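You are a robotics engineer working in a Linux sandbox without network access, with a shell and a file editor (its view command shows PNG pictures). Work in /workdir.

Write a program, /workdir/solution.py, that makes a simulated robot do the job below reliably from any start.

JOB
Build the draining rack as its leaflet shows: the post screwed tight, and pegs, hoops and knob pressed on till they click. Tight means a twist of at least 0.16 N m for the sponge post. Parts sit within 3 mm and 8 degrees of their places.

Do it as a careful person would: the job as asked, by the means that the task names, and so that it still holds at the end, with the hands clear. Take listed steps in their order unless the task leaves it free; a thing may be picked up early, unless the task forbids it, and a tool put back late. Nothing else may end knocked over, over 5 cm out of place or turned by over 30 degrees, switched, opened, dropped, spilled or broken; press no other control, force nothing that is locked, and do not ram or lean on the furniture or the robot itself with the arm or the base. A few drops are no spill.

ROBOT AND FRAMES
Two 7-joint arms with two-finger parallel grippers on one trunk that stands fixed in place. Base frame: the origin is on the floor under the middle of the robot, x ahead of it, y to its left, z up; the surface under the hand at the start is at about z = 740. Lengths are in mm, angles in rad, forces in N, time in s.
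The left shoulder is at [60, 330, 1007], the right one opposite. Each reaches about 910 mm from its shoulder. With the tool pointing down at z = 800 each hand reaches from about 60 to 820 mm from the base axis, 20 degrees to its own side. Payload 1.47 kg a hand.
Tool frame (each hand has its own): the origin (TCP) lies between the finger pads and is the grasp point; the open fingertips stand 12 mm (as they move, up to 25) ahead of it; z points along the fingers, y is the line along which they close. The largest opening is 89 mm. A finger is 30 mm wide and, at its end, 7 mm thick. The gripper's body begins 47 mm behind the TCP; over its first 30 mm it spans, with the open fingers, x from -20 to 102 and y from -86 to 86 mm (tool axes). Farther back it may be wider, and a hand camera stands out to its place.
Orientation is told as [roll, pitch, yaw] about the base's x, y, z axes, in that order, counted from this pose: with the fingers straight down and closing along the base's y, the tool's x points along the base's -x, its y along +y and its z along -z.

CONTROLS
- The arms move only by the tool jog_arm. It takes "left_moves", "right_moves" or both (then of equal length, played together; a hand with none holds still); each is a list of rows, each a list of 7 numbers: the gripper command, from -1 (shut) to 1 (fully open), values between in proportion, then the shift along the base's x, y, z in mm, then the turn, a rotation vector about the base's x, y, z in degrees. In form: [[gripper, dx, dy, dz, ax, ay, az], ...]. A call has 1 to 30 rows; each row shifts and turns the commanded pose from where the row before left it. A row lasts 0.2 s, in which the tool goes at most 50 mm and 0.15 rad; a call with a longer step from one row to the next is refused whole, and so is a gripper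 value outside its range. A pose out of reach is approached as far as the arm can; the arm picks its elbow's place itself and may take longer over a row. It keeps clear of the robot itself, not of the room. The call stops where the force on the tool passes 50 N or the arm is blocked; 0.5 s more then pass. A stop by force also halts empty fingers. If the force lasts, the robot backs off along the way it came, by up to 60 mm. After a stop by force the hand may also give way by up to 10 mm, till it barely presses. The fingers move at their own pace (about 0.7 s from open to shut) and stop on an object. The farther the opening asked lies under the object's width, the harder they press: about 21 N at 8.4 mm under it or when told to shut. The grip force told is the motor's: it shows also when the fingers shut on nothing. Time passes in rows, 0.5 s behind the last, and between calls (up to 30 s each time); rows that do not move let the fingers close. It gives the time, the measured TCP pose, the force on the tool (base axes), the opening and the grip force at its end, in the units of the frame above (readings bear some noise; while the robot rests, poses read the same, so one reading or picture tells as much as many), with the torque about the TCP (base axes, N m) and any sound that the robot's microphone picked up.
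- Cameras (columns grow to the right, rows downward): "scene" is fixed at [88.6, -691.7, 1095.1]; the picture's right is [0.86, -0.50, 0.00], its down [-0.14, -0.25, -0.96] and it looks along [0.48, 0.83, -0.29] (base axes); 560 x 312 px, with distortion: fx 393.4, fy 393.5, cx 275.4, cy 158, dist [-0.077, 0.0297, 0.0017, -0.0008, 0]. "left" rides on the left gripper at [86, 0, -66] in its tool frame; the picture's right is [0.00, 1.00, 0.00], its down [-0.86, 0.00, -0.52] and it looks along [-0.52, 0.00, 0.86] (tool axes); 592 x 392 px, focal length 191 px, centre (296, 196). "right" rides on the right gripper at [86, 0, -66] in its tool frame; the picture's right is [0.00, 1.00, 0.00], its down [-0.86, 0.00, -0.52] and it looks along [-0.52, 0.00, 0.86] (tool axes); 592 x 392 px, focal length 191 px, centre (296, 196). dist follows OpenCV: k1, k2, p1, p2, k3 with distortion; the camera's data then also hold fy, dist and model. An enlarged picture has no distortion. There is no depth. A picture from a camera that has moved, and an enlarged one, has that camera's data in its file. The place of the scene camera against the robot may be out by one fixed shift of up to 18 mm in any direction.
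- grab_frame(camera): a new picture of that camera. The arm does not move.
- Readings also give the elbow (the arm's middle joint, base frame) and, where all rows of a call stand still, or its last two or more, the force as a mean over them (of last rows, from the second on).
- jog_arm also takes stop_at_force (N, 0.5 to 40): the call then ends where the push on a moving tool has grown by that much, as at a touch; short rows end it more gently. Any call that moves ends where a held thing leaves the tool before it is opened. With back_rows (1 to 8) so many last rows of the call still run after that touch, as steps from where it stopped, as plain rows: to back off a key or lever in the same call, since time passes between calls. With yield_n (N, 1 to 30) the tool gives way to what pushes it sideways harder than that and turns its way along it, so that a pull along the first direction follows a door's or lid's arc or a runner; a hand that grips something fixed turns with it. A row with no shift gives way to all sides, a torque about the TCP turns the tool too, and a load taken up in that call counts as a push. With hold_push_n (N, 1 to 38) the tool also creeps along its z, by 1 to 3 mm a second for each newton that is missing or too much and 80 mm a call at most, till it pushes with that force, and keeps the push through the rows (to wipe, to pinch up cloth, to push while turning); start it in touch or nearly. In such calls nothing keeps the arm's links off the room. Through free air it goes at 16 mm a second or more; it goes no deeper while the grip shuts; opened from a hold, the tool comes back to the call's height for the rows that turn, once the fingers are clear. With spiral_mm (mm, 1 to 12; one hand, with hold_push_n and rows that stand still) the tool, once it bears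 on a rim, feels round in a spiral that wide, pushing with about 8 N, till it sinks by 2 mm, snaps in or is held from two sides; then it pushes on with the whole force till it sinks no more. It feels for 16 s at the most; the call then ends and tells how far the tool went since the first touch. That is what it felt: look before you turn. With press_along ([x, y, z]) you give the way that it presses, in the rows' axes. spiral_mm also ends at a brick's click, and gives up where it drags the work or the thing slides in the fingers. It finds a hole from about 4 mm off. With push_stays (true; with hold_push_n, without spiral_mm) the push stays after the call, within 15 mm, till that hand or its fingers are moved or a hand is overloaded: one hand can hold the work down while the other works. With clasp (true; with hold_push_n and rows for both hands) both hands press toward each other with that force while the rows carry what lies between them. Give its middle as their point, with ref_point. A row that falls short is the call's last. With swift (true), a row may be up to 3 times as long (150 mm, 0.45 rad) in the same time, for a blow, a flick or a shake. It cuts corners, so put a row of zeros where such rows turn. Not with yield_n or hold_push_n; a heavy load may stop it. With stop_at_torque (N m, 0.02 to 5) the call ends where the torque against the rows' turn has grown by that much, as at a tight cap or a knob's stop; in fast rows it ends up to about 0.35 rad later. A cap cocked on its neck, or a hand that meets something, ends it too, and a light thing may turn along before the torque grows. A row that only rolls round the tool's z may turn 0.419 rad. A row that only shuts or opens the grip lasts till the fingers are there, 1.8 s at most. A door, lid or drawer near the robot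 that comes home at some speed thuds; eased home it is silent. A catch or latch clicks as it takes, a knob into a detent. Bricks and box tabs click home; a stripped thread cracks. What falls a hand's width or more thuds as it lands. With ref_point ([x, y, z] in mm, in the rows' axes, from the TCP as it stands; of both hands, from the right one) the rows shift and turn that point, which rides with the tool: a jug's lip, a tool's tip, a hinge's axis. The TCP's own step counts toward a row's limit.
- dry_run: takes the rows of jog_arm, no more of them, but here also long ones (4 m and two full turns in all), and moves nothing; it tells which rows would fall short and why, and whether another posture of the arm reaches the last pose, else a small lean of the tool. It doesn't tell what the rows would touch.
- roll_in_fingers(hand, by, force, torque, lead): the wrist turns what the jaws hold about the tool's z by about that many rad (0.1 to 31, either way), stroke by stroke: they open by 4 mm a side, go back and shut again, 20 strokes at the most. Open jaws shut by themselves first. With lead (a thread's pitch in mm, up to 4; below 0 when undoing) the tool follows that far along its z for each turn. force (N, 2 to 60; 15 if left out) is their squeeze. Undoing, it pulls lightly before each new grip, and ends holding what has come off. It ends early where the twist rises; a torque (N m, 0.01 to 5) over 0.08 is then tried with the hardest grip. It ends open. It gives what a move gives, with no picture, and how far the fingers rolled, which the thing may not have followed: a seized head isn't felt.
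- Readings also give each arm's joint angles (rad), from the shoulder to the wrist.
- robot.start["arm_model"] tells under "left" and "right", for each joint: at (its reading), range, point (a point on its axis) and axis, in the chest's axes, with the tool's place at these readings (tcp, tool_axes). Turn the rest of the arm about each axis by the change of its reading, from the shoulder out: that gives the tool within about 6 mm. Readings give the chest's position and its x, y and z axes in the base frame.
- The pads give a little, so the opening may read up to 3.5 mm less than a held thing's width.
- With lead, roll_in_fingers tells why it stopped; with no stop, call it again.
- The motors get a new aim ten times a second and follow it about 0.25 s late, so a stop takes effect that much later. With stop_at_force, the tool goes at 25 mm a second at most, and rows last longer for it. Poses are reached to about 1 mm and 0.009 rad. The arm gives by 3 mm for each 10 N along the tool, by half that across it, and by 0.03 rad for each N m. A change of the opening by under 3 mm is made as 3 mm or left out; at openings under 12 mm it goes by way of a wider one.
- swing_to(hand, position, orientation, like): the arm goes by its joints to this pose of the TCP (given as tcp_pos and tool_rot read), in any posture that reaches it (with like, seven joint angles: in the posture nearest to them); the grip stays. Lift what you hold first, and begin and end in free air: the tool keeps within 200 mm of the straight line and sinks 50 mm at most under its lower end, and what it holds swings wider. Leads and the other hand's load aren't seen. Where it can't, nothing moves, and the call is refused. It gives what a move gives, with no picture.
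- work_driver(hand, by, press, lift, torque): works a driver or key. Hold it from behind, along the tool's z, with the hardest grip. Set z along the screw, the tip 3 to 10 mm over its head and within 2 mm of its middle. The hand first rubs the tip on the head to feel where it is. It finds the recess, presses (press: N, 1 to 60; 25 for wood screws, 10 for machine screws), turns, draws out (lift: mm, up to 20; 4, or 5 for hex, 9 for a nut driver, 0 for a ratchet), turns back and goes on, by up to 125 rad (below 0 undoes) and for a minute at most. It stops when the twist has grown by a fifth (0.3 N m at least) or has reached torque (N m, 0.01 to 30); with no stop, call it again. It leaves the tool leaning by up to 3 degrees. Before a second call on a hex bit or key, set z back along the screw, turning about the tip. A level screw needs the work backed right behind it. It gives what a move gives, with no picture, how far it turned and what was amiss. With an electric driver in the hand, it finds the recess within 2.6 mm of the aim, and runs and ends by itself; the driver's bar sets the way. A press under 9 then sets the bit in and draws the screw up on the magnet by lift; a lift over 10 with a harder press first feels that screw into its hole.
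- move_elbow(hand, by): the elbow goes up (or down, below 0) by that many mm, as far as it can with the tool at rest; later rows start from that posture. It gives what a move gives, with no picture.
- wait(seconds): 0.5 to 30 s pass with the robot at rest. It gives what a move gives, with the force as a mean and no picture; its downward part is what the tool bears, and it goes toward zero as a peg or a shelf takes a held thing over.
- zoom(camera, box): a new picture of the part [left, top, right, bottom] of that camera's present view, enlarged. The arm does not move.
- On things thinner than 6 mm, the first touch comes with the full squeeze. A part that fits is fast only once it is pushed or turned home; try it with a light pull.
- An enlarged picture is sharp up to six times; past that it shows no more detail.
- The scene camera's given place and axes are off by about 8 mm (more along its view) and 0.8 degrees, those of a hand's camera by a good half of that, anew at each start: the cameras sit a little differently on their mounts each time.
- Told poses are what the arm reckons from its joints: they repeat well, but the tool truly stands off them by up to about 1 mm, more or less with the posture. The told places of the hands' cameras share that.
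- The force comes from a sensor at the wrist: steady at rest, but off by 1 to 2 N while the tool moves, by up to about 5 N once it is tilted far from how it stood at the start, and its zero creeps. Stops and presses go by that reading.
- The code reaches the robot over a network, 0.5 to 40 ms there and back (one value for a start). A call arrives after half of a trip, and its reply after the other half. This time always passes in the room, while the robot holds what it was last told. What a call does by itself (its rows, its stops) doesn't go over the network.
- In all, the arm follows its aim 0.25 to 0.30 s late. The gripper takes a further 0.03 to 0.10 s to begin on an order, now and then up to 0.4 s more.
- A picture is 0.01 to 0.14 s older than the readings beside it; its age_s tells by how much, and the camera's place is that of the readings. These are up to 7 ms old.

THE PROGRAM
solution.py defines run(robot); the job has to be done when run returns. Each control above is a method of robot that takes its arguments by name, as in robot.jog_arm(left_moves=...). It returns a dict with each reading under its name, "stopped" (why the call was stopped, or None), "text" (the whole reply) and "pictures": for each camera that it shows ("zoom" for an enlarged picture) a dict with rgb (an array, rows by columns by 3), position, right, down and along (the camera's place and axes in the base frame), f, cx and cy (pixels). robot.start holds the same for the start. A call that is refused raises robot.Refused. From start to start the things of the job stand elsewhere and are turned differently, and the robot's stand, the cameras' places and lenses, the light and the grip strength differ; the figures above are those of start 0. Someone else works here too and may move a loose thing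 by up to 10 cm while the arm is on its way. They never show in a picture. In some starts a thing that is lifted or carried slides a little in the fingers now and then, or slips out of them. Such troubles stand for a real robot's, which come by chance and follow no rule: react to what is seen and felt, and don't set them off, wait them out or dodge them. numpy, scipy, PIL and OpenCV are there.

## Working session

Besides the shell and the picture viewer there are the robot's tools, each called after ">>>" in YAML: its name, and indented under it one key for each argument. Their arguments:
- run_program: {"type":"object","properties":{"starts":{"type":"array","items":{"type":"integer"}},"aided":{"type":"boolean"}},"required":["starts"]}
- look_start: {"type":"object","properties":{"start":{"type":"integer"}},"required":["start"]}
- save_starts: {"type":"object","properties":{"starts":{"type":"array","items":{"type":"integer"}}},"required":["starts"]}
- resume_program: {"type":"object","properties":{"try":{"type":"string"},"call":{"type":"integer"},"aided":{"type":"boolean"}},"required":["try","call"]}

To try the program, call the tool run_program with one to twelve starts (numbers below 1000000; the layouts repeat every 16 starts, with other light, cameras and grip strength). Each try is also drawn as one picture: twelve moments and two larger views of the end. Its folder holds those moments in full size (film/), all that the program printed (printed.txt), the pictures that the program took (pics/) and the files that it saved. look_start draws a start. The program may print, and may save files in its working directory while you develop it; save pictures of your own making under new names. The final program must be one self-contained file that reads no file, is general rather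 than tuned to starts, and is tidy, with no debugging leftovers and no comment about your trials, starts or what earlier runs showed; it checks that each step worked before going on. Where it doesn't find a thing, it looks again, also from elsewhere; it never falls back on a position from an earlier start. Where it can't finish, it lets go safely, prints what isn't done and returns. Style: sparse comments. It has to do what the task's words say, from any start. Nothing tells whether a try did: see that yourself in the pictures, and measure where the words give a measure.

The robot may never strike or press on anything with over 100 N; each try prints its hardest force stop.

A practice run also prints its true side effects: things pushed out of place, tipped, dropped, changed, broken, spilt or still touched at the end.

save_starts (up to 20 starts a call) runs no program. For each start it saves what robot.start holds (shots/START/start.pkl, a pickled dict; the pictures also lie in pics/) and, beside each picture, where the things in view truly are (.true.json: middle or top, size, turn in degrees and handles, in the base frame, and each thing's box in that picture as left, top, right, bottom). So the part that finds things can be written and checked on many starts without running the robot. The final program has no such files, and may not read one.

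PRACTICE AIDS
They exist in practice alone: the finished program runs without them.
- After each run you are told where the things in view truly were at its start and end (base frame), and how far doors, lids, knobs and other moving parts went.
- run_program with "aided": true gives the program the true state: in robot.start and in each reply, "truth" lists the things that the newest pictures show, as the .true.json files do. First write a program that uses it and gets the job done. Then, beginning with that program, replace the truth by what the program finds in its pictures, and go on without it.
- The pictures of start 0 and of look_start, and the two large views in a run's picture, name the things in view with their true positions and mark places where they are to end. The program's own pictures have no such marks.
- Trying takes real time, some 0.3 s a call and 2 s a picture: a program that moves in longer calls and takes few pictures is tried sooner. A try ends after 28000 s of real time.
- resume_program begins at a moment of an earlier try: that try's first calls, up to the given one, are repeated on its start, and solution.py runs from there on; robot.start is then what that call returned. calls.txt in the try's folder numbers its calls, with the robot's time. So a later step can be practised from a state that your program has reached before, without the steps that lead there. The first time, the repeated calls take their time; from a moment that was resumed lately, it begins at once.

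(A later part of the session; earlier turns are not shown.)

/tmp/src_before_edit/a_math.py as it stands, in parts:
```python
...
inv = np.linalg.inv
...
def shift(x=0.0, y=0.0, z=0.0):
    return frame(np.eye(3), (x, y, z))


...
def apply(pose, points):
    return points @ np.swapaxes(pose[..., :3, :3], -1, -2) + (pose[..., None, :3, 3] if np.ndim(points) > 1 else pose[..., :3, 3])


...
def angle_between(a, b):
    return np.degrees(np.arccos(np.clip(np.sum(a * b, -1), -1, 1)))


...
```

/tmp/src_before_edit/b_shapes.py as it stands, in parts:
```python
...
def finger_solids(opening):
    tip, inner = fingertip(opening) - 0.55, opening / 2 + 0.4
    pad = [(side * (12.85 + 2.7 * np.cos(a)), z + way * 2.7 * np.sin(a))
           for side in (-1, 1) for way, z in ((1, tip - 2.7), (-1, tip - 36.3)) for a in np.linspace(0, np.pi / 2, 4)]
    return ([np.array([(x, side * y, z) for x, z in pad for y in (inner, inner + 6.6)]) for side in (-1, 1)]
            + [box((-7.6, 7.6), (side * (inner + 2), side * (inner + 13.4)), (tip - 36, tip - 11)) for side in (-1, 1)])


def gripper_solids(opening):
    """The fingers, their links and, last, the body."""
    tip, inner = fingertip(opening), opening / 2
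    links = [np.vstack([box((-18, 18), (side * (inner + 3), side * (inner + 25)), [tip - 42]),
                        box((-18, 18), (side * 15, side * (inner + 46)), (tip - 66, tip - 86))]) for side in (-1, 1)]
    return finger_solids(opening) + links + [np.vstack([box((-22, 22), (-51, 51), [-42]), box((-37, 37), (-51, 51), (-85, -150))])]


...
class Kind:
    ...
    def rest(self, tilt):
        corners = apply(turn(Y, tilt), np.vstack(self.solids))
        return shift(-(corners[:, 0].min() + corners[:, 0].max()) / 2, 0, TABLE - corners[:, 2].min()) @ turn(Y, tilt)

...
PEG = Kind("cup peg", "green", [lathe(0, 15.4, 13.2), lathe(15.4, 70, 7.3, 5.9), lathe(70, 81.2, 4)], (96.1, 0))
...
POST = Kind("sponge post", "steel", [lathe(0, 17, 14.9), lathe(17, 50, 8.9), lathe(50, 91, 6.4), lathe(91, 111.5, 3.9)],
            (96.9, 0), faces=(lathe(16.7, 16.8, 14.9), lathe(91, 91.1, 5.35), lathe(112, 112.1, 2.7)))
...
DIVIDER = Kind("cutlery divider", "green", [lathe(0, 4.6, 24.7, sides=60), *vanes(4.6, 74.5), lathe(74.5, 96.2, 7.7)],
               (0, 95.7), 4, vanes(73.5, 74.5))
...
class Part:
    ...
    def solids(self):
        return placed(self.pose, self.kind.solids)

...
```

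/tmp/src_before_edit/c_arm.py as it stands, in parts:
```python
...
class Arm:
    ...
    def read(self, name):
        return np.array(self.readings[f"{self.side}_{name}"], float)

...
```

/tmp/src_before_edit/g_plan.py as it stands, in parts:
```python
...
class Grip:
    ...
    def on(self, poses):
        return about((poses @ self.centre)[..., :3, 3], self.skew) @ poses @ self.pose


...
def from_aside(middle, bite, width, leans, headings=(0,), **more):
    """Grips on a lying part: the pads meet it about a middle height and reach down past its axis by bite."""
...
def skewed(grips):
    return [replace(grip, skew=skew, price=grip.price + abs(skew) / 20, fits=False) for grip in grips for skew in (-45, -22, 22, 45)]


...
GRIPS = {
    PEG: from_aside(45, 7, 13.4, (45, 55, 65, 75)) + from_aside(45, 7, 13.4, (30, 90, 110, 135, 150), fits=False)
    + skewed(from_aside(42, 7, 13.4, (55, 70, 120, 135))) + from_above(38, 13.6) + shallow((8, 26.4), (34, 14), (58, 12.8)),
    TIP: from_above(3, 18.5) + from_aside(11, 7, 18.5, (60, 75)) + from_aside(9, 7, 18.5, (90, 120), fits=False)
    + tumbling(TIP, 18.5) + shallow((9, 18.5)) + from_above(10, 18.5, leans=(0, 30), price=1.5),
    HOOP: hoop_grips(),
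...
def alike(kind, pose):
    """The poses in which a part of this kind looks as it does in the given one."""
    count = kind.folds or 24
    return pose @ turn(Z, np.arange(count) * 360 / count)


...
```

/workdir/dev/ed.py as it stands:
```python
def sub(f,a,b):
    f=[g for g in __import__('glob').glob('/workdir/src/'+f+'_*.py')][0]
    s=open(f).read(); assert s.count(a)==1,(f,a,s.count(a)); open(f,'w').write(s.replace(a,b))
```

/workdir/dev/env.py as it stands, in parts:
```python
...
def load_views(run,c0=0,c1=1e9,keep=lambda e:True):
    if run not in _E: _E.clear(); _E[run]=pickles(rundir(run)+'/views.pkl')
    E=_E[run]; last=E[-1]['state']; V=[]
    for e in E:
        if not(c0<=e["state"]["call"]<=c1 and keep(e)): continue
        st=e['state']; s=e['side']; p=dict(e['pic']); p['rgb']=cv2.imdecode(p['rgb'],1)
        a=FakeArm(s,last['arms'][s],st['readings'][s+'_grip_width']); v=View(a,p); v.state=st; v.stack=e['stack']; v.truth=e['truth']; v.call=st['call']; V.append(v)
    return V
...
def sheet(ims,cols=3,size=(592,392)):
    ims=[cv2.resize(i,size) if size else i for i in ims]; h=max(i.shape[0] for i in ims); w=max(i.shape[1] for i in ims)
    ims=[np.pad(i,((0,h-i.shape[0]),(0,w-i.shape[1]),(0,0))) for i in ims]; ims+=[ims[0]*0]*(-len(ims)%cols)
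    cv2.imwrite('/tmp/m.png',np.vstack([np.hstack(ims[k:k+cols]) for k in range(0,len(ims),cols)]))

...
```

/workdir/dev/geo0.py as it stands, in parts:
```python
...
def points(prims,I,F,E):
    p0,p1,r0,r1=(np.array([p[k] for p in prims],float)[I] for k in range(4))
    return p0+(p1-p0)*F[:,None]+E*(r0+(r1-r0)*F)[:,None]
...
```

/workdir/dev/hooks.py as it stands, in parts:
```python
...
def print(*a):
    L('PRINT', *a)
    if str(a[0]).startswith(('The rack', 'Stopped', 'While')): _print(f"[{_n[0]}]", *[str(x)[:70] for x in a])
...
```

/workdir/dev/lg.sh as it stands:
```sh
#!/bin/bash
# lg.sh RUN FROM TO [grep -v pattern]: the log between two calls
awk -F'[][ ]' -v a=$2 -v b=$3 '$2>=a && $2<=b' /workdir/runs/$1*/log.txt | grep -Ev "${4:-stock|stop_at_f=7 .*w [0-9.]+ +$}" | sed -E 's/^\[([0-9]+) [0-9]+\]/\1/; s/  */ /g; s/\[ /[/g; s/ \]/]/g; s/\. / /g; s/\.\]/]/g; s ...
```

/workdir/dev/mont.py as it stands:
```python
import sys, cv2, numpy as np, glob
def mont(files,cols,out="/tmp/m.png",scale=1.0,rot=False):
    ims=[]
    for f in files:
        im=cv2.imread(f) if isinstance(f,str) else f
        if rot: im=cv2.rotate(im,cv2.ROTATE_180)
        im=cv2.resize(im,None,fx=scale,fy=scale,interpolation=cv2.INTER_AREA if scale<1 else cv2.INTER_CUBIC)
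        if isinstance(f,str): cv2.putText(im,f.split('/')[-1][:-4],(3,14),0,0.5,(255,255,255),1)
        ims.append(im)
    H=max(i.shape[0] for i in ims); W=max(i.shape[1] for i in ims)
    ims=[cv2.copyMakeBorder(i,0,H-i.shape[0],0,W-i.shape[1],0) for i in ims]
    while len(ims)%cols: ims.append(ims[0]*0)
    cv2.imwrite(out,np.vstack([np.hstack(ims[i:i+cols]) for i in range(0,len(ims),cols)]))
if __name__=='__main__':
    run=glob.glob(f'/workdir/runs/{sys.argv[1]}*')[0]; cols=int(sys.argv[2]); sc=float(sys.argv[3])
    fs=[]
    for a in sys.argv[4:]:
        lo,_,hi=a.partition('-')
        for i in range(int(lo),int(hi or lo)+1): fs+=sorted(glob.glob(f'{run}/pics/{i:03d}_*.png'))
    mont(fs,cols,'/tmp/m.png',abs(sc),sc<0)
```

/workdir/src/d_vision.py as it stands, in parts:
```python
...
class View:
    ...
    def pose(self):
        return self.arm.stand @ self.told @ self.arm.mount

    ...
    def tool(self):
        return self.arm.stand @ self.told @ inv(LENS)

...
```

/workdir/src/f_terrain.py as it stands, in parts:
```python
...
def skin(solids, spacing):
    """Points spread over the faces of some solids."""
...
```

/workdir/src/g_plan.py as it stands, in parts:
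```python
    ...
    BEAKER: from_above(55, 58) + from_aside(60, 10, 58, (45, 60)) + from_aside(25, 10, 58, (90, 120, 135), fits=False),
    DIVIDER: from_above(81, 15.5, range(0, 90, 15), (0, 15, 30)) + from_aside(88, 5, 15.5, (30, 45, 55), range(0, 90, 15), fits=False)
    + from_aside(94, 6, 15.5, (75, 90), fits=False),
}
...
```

```bash
cd /workdir; python3 - <<'P'
exec(open('/workdir/dev/ed.py').read())
sub('g','''from_aside(88, 5, 15.5, (30, 45, 55), range(0, 90, 15), fits=False)
    + from_aside(94, 6, 15.5, (75, 90), fits=False),''','''from_aside(98, 11, 15.5, (30, 45, 55), fits=False)
    + from_aside(94, 6, 15.5, (75, 90), fits=False),''')
P
cat > /tmp/t.py <<'P'
exec(open('/workdir/dev/env.py').read())
def depth(points,solids):
    return max((-(points@ConvexHull(s).equations[:,:3].T+ConvexHull(s).equations[:,3]).max(1)).max() for s in solids)
for kind,w,mids,leans,bite in ((PEG,13.4,(42,50),(55,70,120,135),7),(POST,17.7,(40,45),(45,65,120,140),9)):
  P=skin(kind.solids,1.5)
  for mid in mids:
    out=[]
    for g in skewed(from_aside(mid,bite,w,leans)):
        if g.skew<0 or g.pose[2,0]<-.01: continue
        lean=angle_between(g.pose[:3,2],-Z); poses=alike(kind,kind.rest(kind.tilts[0])); T=g.on(poses); i=np.argmin(abs(T[:,2,1])+ (T[:,2,2]>0)*9); pose,tool=poses[i],T[i]
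        for gap in range(28,90,2):
            if max(depth(apply(inv(tool@shift(z=-b))@pose,P),finger_solids(gap)) for b in (0,7,15))<-2.5: break
        out.append('%.0f/%d:%d(%d)'%(lean,g.skew,gap,g.gap))
    print(kind.name,mid,out)
for g in GRIPS[DIVIDER][30:]:
    P=skin(DIVIDER.solids[:-1],1.5); print('%.0f %.1f %.1f'%(angle_between(g.pose[:3,2],-Z),*[depth(apply(inv(g.pose),P),gripper_solids(o)) for o in (g.gap,g.width)]),end=' | ')
P
python3 /tmp/t.py; W=200 dev/lg.sh 031_start51 960 1420 'sight_rack|DRY|grip|candidates|SWING' | head -40; cat > /tmp/u.py <<'P'
exec(open('/workdir/dev/env.py').read())
V=[v for v in load_views('031_start51',940,1330) if 'search' in v.stack and v.f>200]; print([v.call for v in V])
V2=[v for v in load_views('031_start51',940,1330) if 'search' in v.stack and 'survey' not in v.stack and v.f<200]
sheet([v.rgb[...,::-1] for v in [V2[0],V[0],V[2],V2[3],V2[9],V[-1]]],3)
P
python3 /tmp/u.py
```

```text
cup peg 42 ['55/22:40(38)', '55/45:62(49)', '70/22:50(38)', '70/45:76(49)', '120/22:30(38)', '120/45:68(49)', '135/22:40(38)', '135/45:82(49)']
cup peg 50 ['55/22:28(38)', '55/45:60(49)', '70/22:38(38)', '70/45:76(49)', '120/22:30(38)', '120/45:50(49)', '135/22:34(38)', '135/45:84(49)']
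sponge post 40 ['45/22:42(42)', '45/45:60(54)', '65/22:54(42)', '65/45:78(54)', '120/22:46(42)', '120/45:78(54)', '140/22:56(42)', '140/45:88(54)']
sponge post 45 ['45/22:34(42)', '45/45:60(54)', '65/22:50(42)', '65/45:78(54)', '120/22:34(42)', '120/45:76(54)', '140/22:56(42)', '140/45:88(54)']
30 -3.2 -3.0 | 30 -3.2 -3.0 | 45 -3.3 -3.1 | 45 -3.3 -3.1 | 55 -4.0 -3.4 | 55 -4.0 -3.4 | 75 -2.6 -1.1 | 75 -2.6 -1.1 | 90 -3.9 -3.9 | 90 -3.9 -3.9 | 966 survey
996 PRINT found knob [709.1 -213.9 762.4] [10 0.2 0] True False
998 CLEARING None None
998 NO MOVE
998 make_room
998 stroke []
998 draw
1002 r 2 f5 [577.2 -142 782.5] F [-0.1 -0.1 -0.4] w 0.0 
1003 r 13 f2 [577.1 -142.1 775.3] F [-0.1 0 -0.2] w 0.0 row 11: TOUCH 
1005 r 12 f18 [521.4 -144.5 776.5] F [5.1 -1.3 3.1] w 0.0 
1006 find_rack
1017 base [591.5 -93.6 739.8] -93.2
1017 search
1053 survey
1084 PRINT found knob [654.3 -220.5 762.4] [-10 0.7 -0] True False
1086 CLEARING None None
1086 NO MOVE
1086 make_room
1086 stroke []
1086 draw
1090 l 2 f5 [530.4 -140 784.4] F [0 -0.7 -0.2] w 0.0 
1091 l 13 f2 [530.3 -140 776.5] F [0 -0.5 0.5] w 0.0 row 12: TOUCH 
1093 l 12 f18 [479.2 -134 776.7] F [8.1 -0.2 1.1] w 0.0 
1094 find_rack
1105 base [553.3 -97.2 740.2] -104.2
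1105 search
1143 survey
1183 PRINT found knob [589.5 -234.4 762.4] [9.7 -2.4 0] True False
1183 CLEARING None None
1183 NO MOVE
1183 make_room
1183 stroke []
1183 draw
1187 r 2 f5 [483.3 -129 784.7] F [-0.3 -0.3 -0.4] w 0.0 
1188 r 13 f2 [483.1 -129.7 776.2] F [0.3 -0.6 -0.3] w 0.0 row 11: TOUCH 
1190 r 12 f18 [430.5 -116.1 777.8] F [7.9 -2.2 2.8] w 0.0 
1191 find_rack
1202 base [514.3 -91.6 739.7] -113.9
1202 search
1220 survey
[951, 954, 957, 960, 963, 966, 990, 993, 996, 1029, 1032, 1035, 1038, 1041, 1044, 1047, 1050, 1053, 1078, 1081, 1084, 1119, 1122, 1125, 1128, 1131, 1134, 1137, 1140, 1143, 1168, 1171, 1174, 1177, 1180, 1183, 1214, 1217, 1220, 1244, 1247, 1250, 1253, 1256, 1259, 1262, 1265, 1268, 1293, 1296, 1299, 1327, 1330]
```

View /tmp/m.png

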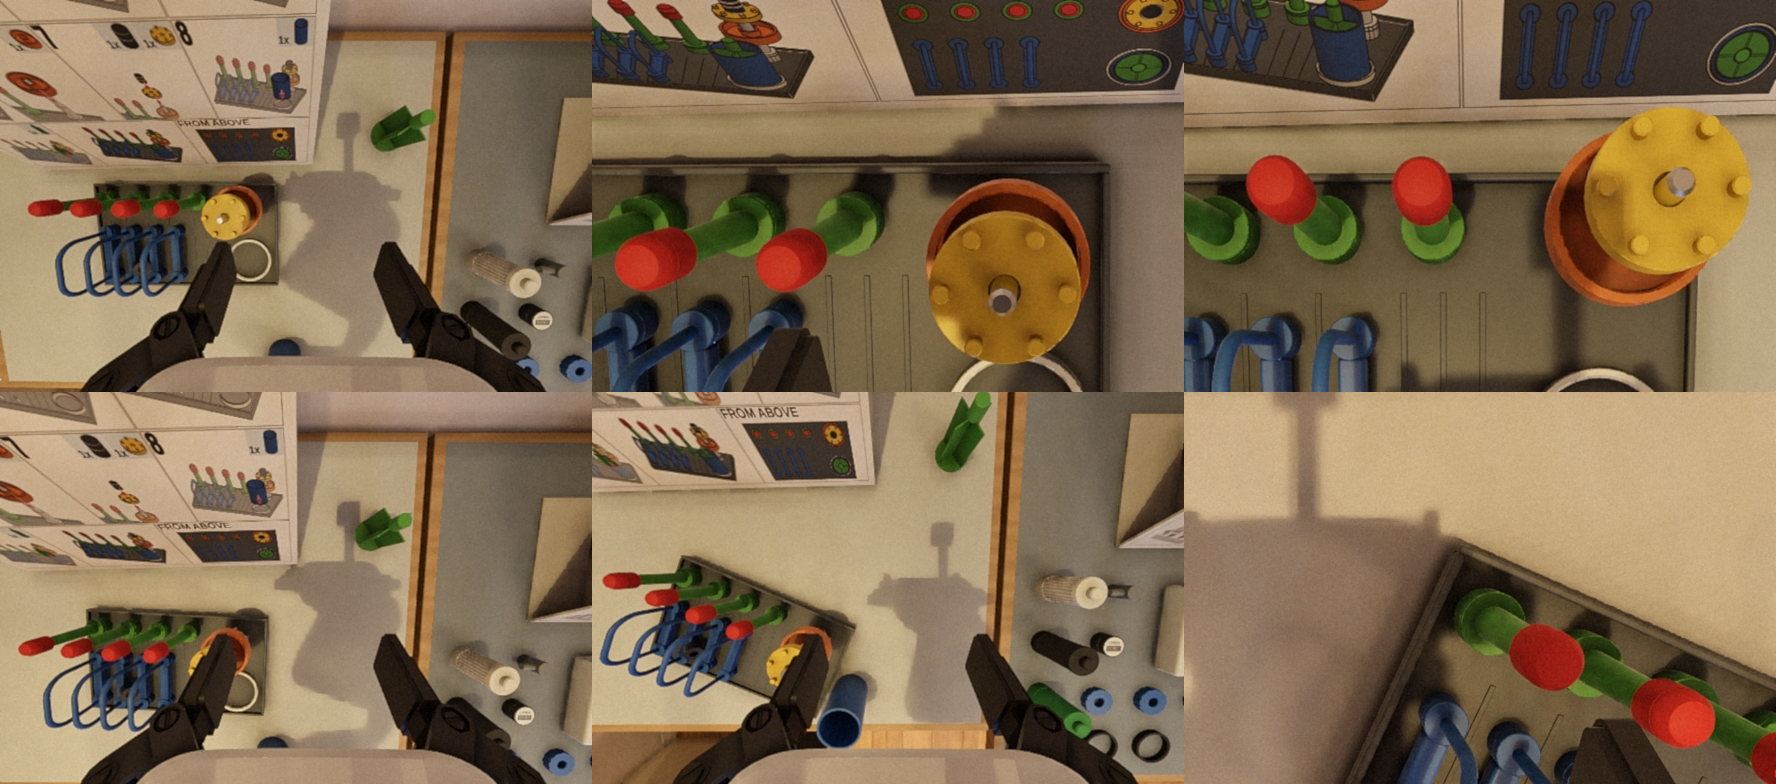

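```bash
cd /workdir && wc -l src/*.py && cat build.sh && cat src/a_*.py
```

```text
   95 src/a_math.py
  163 src/b_shapes.py
  229 src/c_arm.py
  163 src/d_vision.py
  315 src/e_find.py
   87 src/f_terrain.py
  234 src/g_plan.py
  669 src/h_job.py
 1955 total
#!/bin/bash
# ./build.sh [dev files...]: joins the sources (and any dev files) into solution.py
cd /workdir; python3 - "$@" <<'P'
import sys,glob
parts=[open(f).read().strip('\n') for f in sorted(glob.glob('src/[a-z]_*.py'))+sys.argv[1:]]
s='\n\n\n'.join(parts)+'\n'; compile(s,'solution.py','exec'); open('solution.py','w').write(s); print(s.count('\n'),'lines')
P
"""Builds the draining rack. Lengths are in mm; poses are 4x4 matrices in the robot's base frame."""
from contextlib import suppress
from dataclasses import dataclass, replace
from functools import lru_cache

import cv2
import numpy as np
from scipy.spatial import ConvexHull
from scipy.spatial.transform import Rotation

TABLE = 740.0
X, Y, Z = np.eye(3)
DOWN = np.diag([-1.0, 1.0, -1.0])
inv = np.linalg.inv
norm = np.linalg.norm


class Trouble(Exception):
    """A step did not work out."""


class NoRoom(Trouble):
    """The hand can't get to a place."""


# ---------------------------------------------------------------- poses

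def frame(rotation, position):
    rotation = np.asarray(rotation, float)
    pose = np.zeros(rotation.shape[:-2] + (4, 4))
    pose[..., :3, :3], pose[..., :3, 3], pose[..., 3, 3] = rotation, position, 1
    return pose


def shift(x=0.0, y=0.0, z=0.0):
    return frame(np.eye(3), (x, y, z))


def shifts(places):
    return frame(np.broadcast_to(np.eye(3), np.shape(places) + (3,)), places)


def spin(vector):
    return Rotation.from_rotvec(vector).as_matrix()


def turn(axis, degrees):
    return frame(spin(np.multiply.outer(np.radians(degrees), axis)), 0)


def about(point, degrees):
    """A turn about the upright line through a point."""
    return shifts(point) @ turn(Z, degrees) @ inv(shifts(point))


def nudge(six):
    return frame(spin(six[3:]), six[:3])


def apply(pose, points):
    return points @ np.swapaxes(pose[..., :3, :3], -1, -2) + (pose[..., None, :3, 3] if np.ndim(points) > 1 else pose[..., :3, 3])


def unit(vector):
    return vector / np.maximum(norm(vector, axis=-1, keepdims=True), 1e-9)


def turn_between(a, b):
    return Rotation.from_matrix(b[..., :3, :3] @ np.swapaxes(a[..., :3, :3], -1, -2)).as_rotvec()


def angle_between(a, b):
    return np.degrees(np.arccos(np.clip(np.sum(a * b, -1), -1, 1)))


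def wrap(angle, period=2 * np.pi):
    return (angle + period / 2) % period - period / 2


def split(pose):
    """A tool pose as position, lean from straight down (two numbers) and twist."""
    along = pose[..., :3, 2]
    axis = np.cross(-Z, along)
    lean = unit(axis) * np.arctan2(norm(axis, axis=-1), -along[..., 2])[..., None]
    rest = spin(-lean) @ pose[..., :3, :3] @ DOWN
    twist = np.arctan2(rest[..., 1, 0], rest[..., 0, 0])
    return np.concatenate([pose[..., :3, 3], lean[..., :2], twist[..., None]], -1)


def join(six):
    flat = np.reshape(six, (-1, 6))
    rotation = spin(flat[:, 3:] * [1, 1, 0]) @ spin(flat[:, 3:] * Z) @ DOWN
    return frame(rotation, flat[:, :3]).reshape(np.shape(six)[:-1] + (4, 4))
```

```bash
cd /workdir && cat src/g_*.py
```

```text
# ---------------------------------------------------------------- ways to hold and to move a part

PAD = 15.5
STILL, BACK = np.eye(4), shift(z=-15)


@dataclass(eq=False)
class Grip:
    pose: np.ndarray        # of the tool, in the part's frame
    centre: np.ndarray      # between the pads: x along them, y across them, z along the part
    width: float
    price: float
    fits: bool              # whether the part can be fitted in this grip
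    skew: float = 0.0       # degrees by which the shutting fingers have to swing the part round
    play: float = 14.0      # how much wider than the part the fingers open

    @property
    def gap(self):
        return self.width + self.play + 0.5 * abs(self.skew)

    def on(self, poses):
        return about((poses @ self.centre)[..., :3, 3], self.skew) @ poses @ self.pose


def make_grip(lean, corner, out, height, width, heading=0, side=1, price=0.0, fits=True):
    """The tool leans by lean from the part's axis; the pads' upper (1) or lower (-1) corner is at this height and this far out from it."""
    pose = (turn(Z, heading) @ shift(out, 0, height) @ turn(Y, -lean) @ frame(np.diag([side, -side, -1]), 0)
            @ shift(-side * corner * PAD, 0, -fingertip(width)))
    centre = turn(Z, heading) @ shift(z=height - corner * 5)
    return Grip(pose, centre, width, price + 0.008 * min(lean, 45) + 0.15 * (side < 0), fits)


def from_above(height, width, headings=(0,), leans=(0, 15, 30, 45), **more):
    return [make_grip(lean, -1, -PAD * (1 - 0.85 * lean / 45) * np.cos(np.radians(lean)), height, width, heading, side, **more)
            for lean in leans for side in ((1, -1) if lean else (1,)) for heading in headings]


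def from_aside(middle, bite, width, leans, headings=(0,), **more):
    """Grips on a lying part: the pads meet it about a middle height and reach down past its axis by bite."""
    grips = []
    for lean in leans:
        corner = 1 if lean <= 90 else -1
        slope = np.tan(np.radians(min(lean, 180 - lean, 89)))
        height = middle + corner * min(PAD, bite * (slope - 1 / slope) / 2)
        grips += [make_grip(lean, corner, bite, height, width, heading, side, **more) for heading in headings for side in (1, -1)]
    return grips


def hoop_grips():
    """On the bar and a little way into one bend, so that the hoop can't swing; a lying hoop is taken by a leg."""
    grips = [make_grip(lean, -1, 0.32 * lean - 25.5, 66 - 0.3 * lean, 5.7, 90, side) for lean in (0, 15, 30, 45) for side in (1, -1)]
    grips.append(make_grip(0, -1, -5.5, 66, 5.7, 90))
    for grip in grips:
        grip.centre = turn(Z, 90) @ shift(z=75)
    legs = from_aside(44, 4, 5.7, (45, 60, 90), range(-30, 31, 15), fits=False)
    return grips + carried(legs, shift(y=35)) + carried(legs, shift(y=-35))


def carried(grips, pose):
    return [replace(grip, pose=pose @ grip.pose, centre=pose @ grip.centre, fits=False) for grip in grips]


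def skewed(grips):
    return [replace(grip, skew=skew, price=grip.price + abs(skew) / 20, fits=False) for grip in grips for skew in (-45, -22, 22, 45)]


def shallow(*places):
    """Grips with just the fingertips, at places (height, width) along a part that lies among other things."""
    return [grip for middle, width in places for grip in from_aside(middle, 2.5, width, (55, 90, 125), price=1.5, fits=False)]


def tumbling(kind, width):
    """Grips with which a short part is turned a quarter, from either end to its side or back."""
    grips = [make_grip(lean, -1, min(width / 2 - 0.3 - 2 * PAD * np.cos(np.radians(lean)), -3), 0.3, width, side=side, price=0.5, fits=False)
             for lean, side in ((54, 1), (36, -1))]
    return grips + carried(grips, kind.overturn)


GRIPS = {
    PEG: from_aside(45, 7, 13.4, (45, 55, 65, 75)) + from_aside(45, 7, 13.4, (30, 90, 110, 135, 150), fits=False)
    + skewed(from_aside(42, 7, 13.4, (55, 70, 120, 135))) + from_above(38, 13.6) + shallow((8, 26.4), (34, 14), (58, 12.8)),
    TIP: from_above(3, 18.5) + from_aside(11, 7, 18.5, (60, 75)) + from_aside(9, 7, 18.5, (90, 120), fits=False)
    + tumbling(TIP, 18.5) + shallow((9, 18.5)) + from_above(10, 18.5, leans=(0, 30), price=1.5),
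    HOOP: hoop_grips(),
    POST: from_above(54, 12.7, leans=(0,)) + from_above(54, 12.7, leans=(15, 30), fits=False) + shallow((33, 17.7), (70, 12.7))
    + from_aside(40, 9, 17.7, (30, 45, 55, 65, 75, 90, 110, 135, 150), fits=False) + skewed(from_aside(40, 9, 17.7, (45, 65, 120, 140))),
    DISH: from_above(3, 60) + tumbling(DISH, 60) + from_above(8, 60, leans=(0, 30), price=1.5),
    HANGER: from_above(2.5, 46.8, range(0, 60, 15), (0, 15, 30)) + tumbling(HANGER, 46.8),
    KNOB: from_above(8, 21, leans=(0, 15, 30)) + tumbling(KNOB, 21) + shallow((10, 21)),
    BEAKER: from_above(55, 58) + from_aside(60, 10, 58, (45, 60)) + from_aside(25, 10, 58, (90, 120, 135), fits=False),
    DIVIDER: from_above(81, 15.5, range(0, 90, 15), (0, 15, 30)) + from_aside(98, 11, 15.5, (30, 45, 55), fits=False)
    + from_aside(94, 6, 15.5, (75, 90), fits=False),
}
FOOT_GRIPS = from_above(6.5, 30, leans=(32, 40))
FINGERTIPS = np.array([make_grip(lean, -1, -2 if lean else -PAD, 0, 0).pose for lean in (0, 15, 30)])


def alike(kind, pose):
    """The poses in which a part of this kind looks as it does in the given one."""
    count = kind.folds or 24
    return pose @ turn(Z, np.arange(count) * 360 / count)


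def pinches(kind, count, dice):
    """Random lines along which a part can be pinched, across its round pieces or from end to end: frames (y along it) and width."""
    for solid in kind.solids:
        rings = solid.reshape(2, -1, 3)
        start, end = rings.mean(1)
        length, radius = norm(end - start), norm(rings - rings.mean(1, keepdims=True), axis=2).mean()
        if len(solid) > 8 and length > 6:
            axes = frame(Rotation.align_vectors([end - start], [Z])[0].as_matrix(), start) @ turn(Z, dice.uniform(0, 360, count))
            yield axes @ shifts(np.outer(dice.uniform(2, length - 2, count), Z)), 2 * radius
    if kind.ends and kind.height < 25:
        places = np.outer(dice.uniform(0, np.max(kind.solids[0][:, 0]) - 3, count), X) + kind.height / 2 * Z
        yield turn(Z, dice.uniform(0, 360, count)) @ shifts(places) @ turn(X, 90), kind.height


class Planner:
    def __init__(self, arms):
        self.arms, self.failed = arms, []

    def costs(self, arm, poses, openings, terrain, cant=1.0):
        """What it costs to bring the hand to each of these tool poses; cant limits how far its jaws may be from level."""
        cost = np.full(len(poses), np.inf)
        lean = angle_between(poses[:, :3, 2], -Z)
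        able = np.flatnonzero((lean < 77) & (abs(poses[:, 2, 1]) < cant) & (norm(arm.wrist(poses) - arm.pivots[0], axis=1) < STRETCH + 10))
        if len(able):
            cost[able] = terrain.crowding(arm, poses[able], openings) + (lean[able] / 70) ** 4
        for other, pose in self.failed:
            cost += 2 * (other is arm) * (norm((poses - pose)[:, :3, 3], axis=1) < 110) * (norm(turn_between(pose, poses), axis=1) < 0.3)
        return cost

    def best(self, arms, tools, openings, terrain, *stages):
        """The arm and the tool pose, out of some, for which all stages of a motion come cheapest."""
        tools = tools.reshape(-1, 4, 4)
        costs = np.tile(angle_between(tools[:, :3, 2], -Z) / 20, (len(arms), 1))
        for arm, cost in zip(arms, costs):
            for stage in stages:
                cost += self.costs(arm, stage @ tools, openings, terrain)
                if np.isfinite(cost).any():
                    cost[np.isfinite(cost)] += arm.strain(stage @ tools[np.isfinite(cost)], terrain)
        if not np.isfinite(costs).any():
            raise NoRoom("there is no room for the hand")
        side, index = np.unravel_index(costs.argmin(), costs.shape)
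        return arms[side], tools[index]

    def options(self, kind, poses, terrain, ways):
        """For each of a part's poses and each way (arm, grip) to hold it: the least cost, and the tool's pose for it."""
        variants = np.array([alike(kind, pose) for pose in poses])
        tools = np.array([np.concatenate([grip.on(variants[:1]), variants[1:] @ grip.pose]) for _, grip in ways])
        cost = np.array([self.costs(arm, tool.reshape(-1, 4, 4), (grip.width, grip.gap), terrain, 0.15).reshape(tool.shape[:2])
                         for (arm, grip), tool in zip(ways, tools)])
        for arm in self.arms:
            chosen = np.isfinite(cost) & np.array([other is arm for other, _ in ways])[:, None, None]
            if chosen.any():
                cost[chosen] += arm.strain(tools[chosen], terrain)
        best = cost.argmin(2)[..., None, None, None]
        return cost.min(2).T, np.swapaxes(np.take_along_axis(tools, best, 2)[:, :, 0], 0, 1)

    def plan(self, part, terrain, busy, seat=None, rests=()):
        """The first move on the cheapest way to a part's seat, by way of rests on the table if need be; without a seat, to a rest."""
        ways = [(arm, grip) for arm in self.arms for grip in GRIPS[part.kind] if len(rests) or grip.fits]
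        cost, tools = self.options(part.kind, [part.pose, *rests] + [seat] * (seat is not None), terrain, ways)
        togo = np.zeros(len(cost) - 1)
        if seat is not None:
            cost[-1, [not grip.fits for _, grip in ways]] = togo[:-1] = np.inf
        legs = cost[:, None] + cost[None, 1:] + [2 + grip.price + 0.3 * (arm is not busy) for arm, grip in ways]
        leg = legs.min(2)
        for _ in range(3):
            togo = np.minimum(togo, (leg[1:] + togo).min(1))
        stop = np.argmin(leg[0] + togo)
        way = legs[0, stop].argmin()
        arm, grip = ways[way]
        return Move(leg[0, stop] + togo[stop], part, arm, grip, tools[0, way], tools[stop + 1, way] @ inv(grip.pose), stop == len(rests))

    def improvise(self, part, terrain):
        """The best of many random grips for lifting a part out of a tight place, if any of them fits."""
        dice, points, moves = np.random.default_rng(len(self.failed)), skin(part.solids, 2 + part.kind.height / 30), []
        count = 60000 // (len(part.kind.solids) + 1)
        for centres, width in pinches(part.kind, count, dice):
            centres = part.pose @ centres @ turn(Y, dice.uniform(0, 360, count))
            out, bite, tip = dice.uniform(-13, 13, count), dice.uniform(2.5, 10, count), fingertip(width)
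            tools, openings = centres @ shifts(np.c_[out, 0 * out, bite - tip]), (round(width), round(width + 8))
            price = 0.02 * norm(centres[:, :3, 3] - part.middle, axis=1) - 0.15 * bite + 0.03 * abs(out) + 3 * abs(tools[:, 2, 1])
            for arm in self.arms:
                cost = price + self.costs(arm, tools, openings, terrain, 0.6)
                best = np.argsort(cost)[:min(300, np.isfinite(cost).sum())]
                x, y, z = np.moveaxis(apply(inv(tools[best]), points), -1, 0)
                best = best[~((abs(x) < PAD + 2) & (z < tip + 1.5) & (abs(y) > width / 2 + 1.2) | (z < -34)).any(1)]
                if len(best):
                    cost = cost[best] + terrain.crowding(arm, tools[best] @ BACK, openings) + arm.strain(tools[best], terrain)
                    tool, centre = tools[best[cost.argmin()]], centres[best[cost.argmin()]]
                    grip = Grip(inv(part.pose) @ tool, inv(part.pose) @ centre, width, 0, False, play=8)
                    moves.append(Move(cost.min(), part, arm, grip, tool, None, False))
        return min((move for move in moves if np.isfinite(move.cost)), key=lambda move: move.cost, default=None)

    def stroke(self, part, terrain, ground):
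        """How the shut fingertips can rake a part towards more room, if they can: the arm, its first pose and the way."""
        dice, count, top = np.random.default_rng(len(self.failed)), 30000, np.vstack(part.solids)[:, 2].max()
        ways = np.arange(0, 71, 5)[:, None, None] * spin(np.outer(np.arange(24) * np.pi / 12, Z))[:, 0]
        points = apply(part.pose, core(part.kind))
        stuck = (ground.depth((points + ways[:, :, None])[..., None, :], 0) > 2).mean(2)
        gain = terrain.room(part.middle + ways, top + 15) - 0.1 * ways[..., 0]
        gain = np.where(np.maximum.accumulate(stuck) < stuck[0] + 0.04, gain - gain[0], 0)
        pick = dice.integers(24, size=count)
        ways, gain = ways[gain.argmax(0), np.arange(24)][pick], gain.max(0)[pick]
        rear = ((part.middle - points) @ unit(ways).T).max(0)
        behind, down = dice.uniform(0.4 * rear, rear + 10), dice.uniform(2, 16, count)
        tools = join(np.c_[np.zeros((count, 3)), dice.uniform(-1.1, 1.1, (count, 2)), dice.uniform(-np.pi, np.pi, count)])
        corners = apply(tools, box((-14.5, 14.5), (-6, 6), [fingertip(0)]))
        tools[:, :3, 3] = part.middle * (1, 1, 0) + np.outer(top - down, Z) - unit(ways) * behind[:, None]
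        tools[:, :3, 3] -= corners[np.arange(count), corners[..., 2].argmin(1)]
        ways, strokes = ways + unit(ways) * np.maximum(behind - rear, 0)[:, None], []
        for arm in self.arms:
            cost = np.where(gain > 5, -0.25 * gain - 0.4 * down, np.inf)
            for share in np.linspace(0, 1, 5):
                free = np.isfinite(cost)
                cost[free] += self.costs(arm, shifts(share * ways[free]) @ tools[free], (0,), terrain) / 3
            best = np.argsort(cost)[:min(100, np.isfinite(cost).sum())]
            if len(best):
                cost = cost[best] + arm.strain(tools[best], terrain) + arm.strain(shifts(ways[best]) @ tools[best], terrain)
                strokes.append((cost.min(), arm, tools[best[cost.argmin()]], ways[best[cost.argmin()]]))
        return min((stroke for stroke in strokes if np.isfinite(stroke[0])), key=lambda stroke: stroke[0], default=[None])[1:]


@dataclass(eq=False)
class Move:
    cost: float
    part: Part
    arm: Arm
    grip: Grip
    pick: np.ndarray        # the tool's pose for taking the part
    goal: np.ndarray        # the part's pose at the end; None if any free place will do
    final: bool             # whether that is its seat
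```

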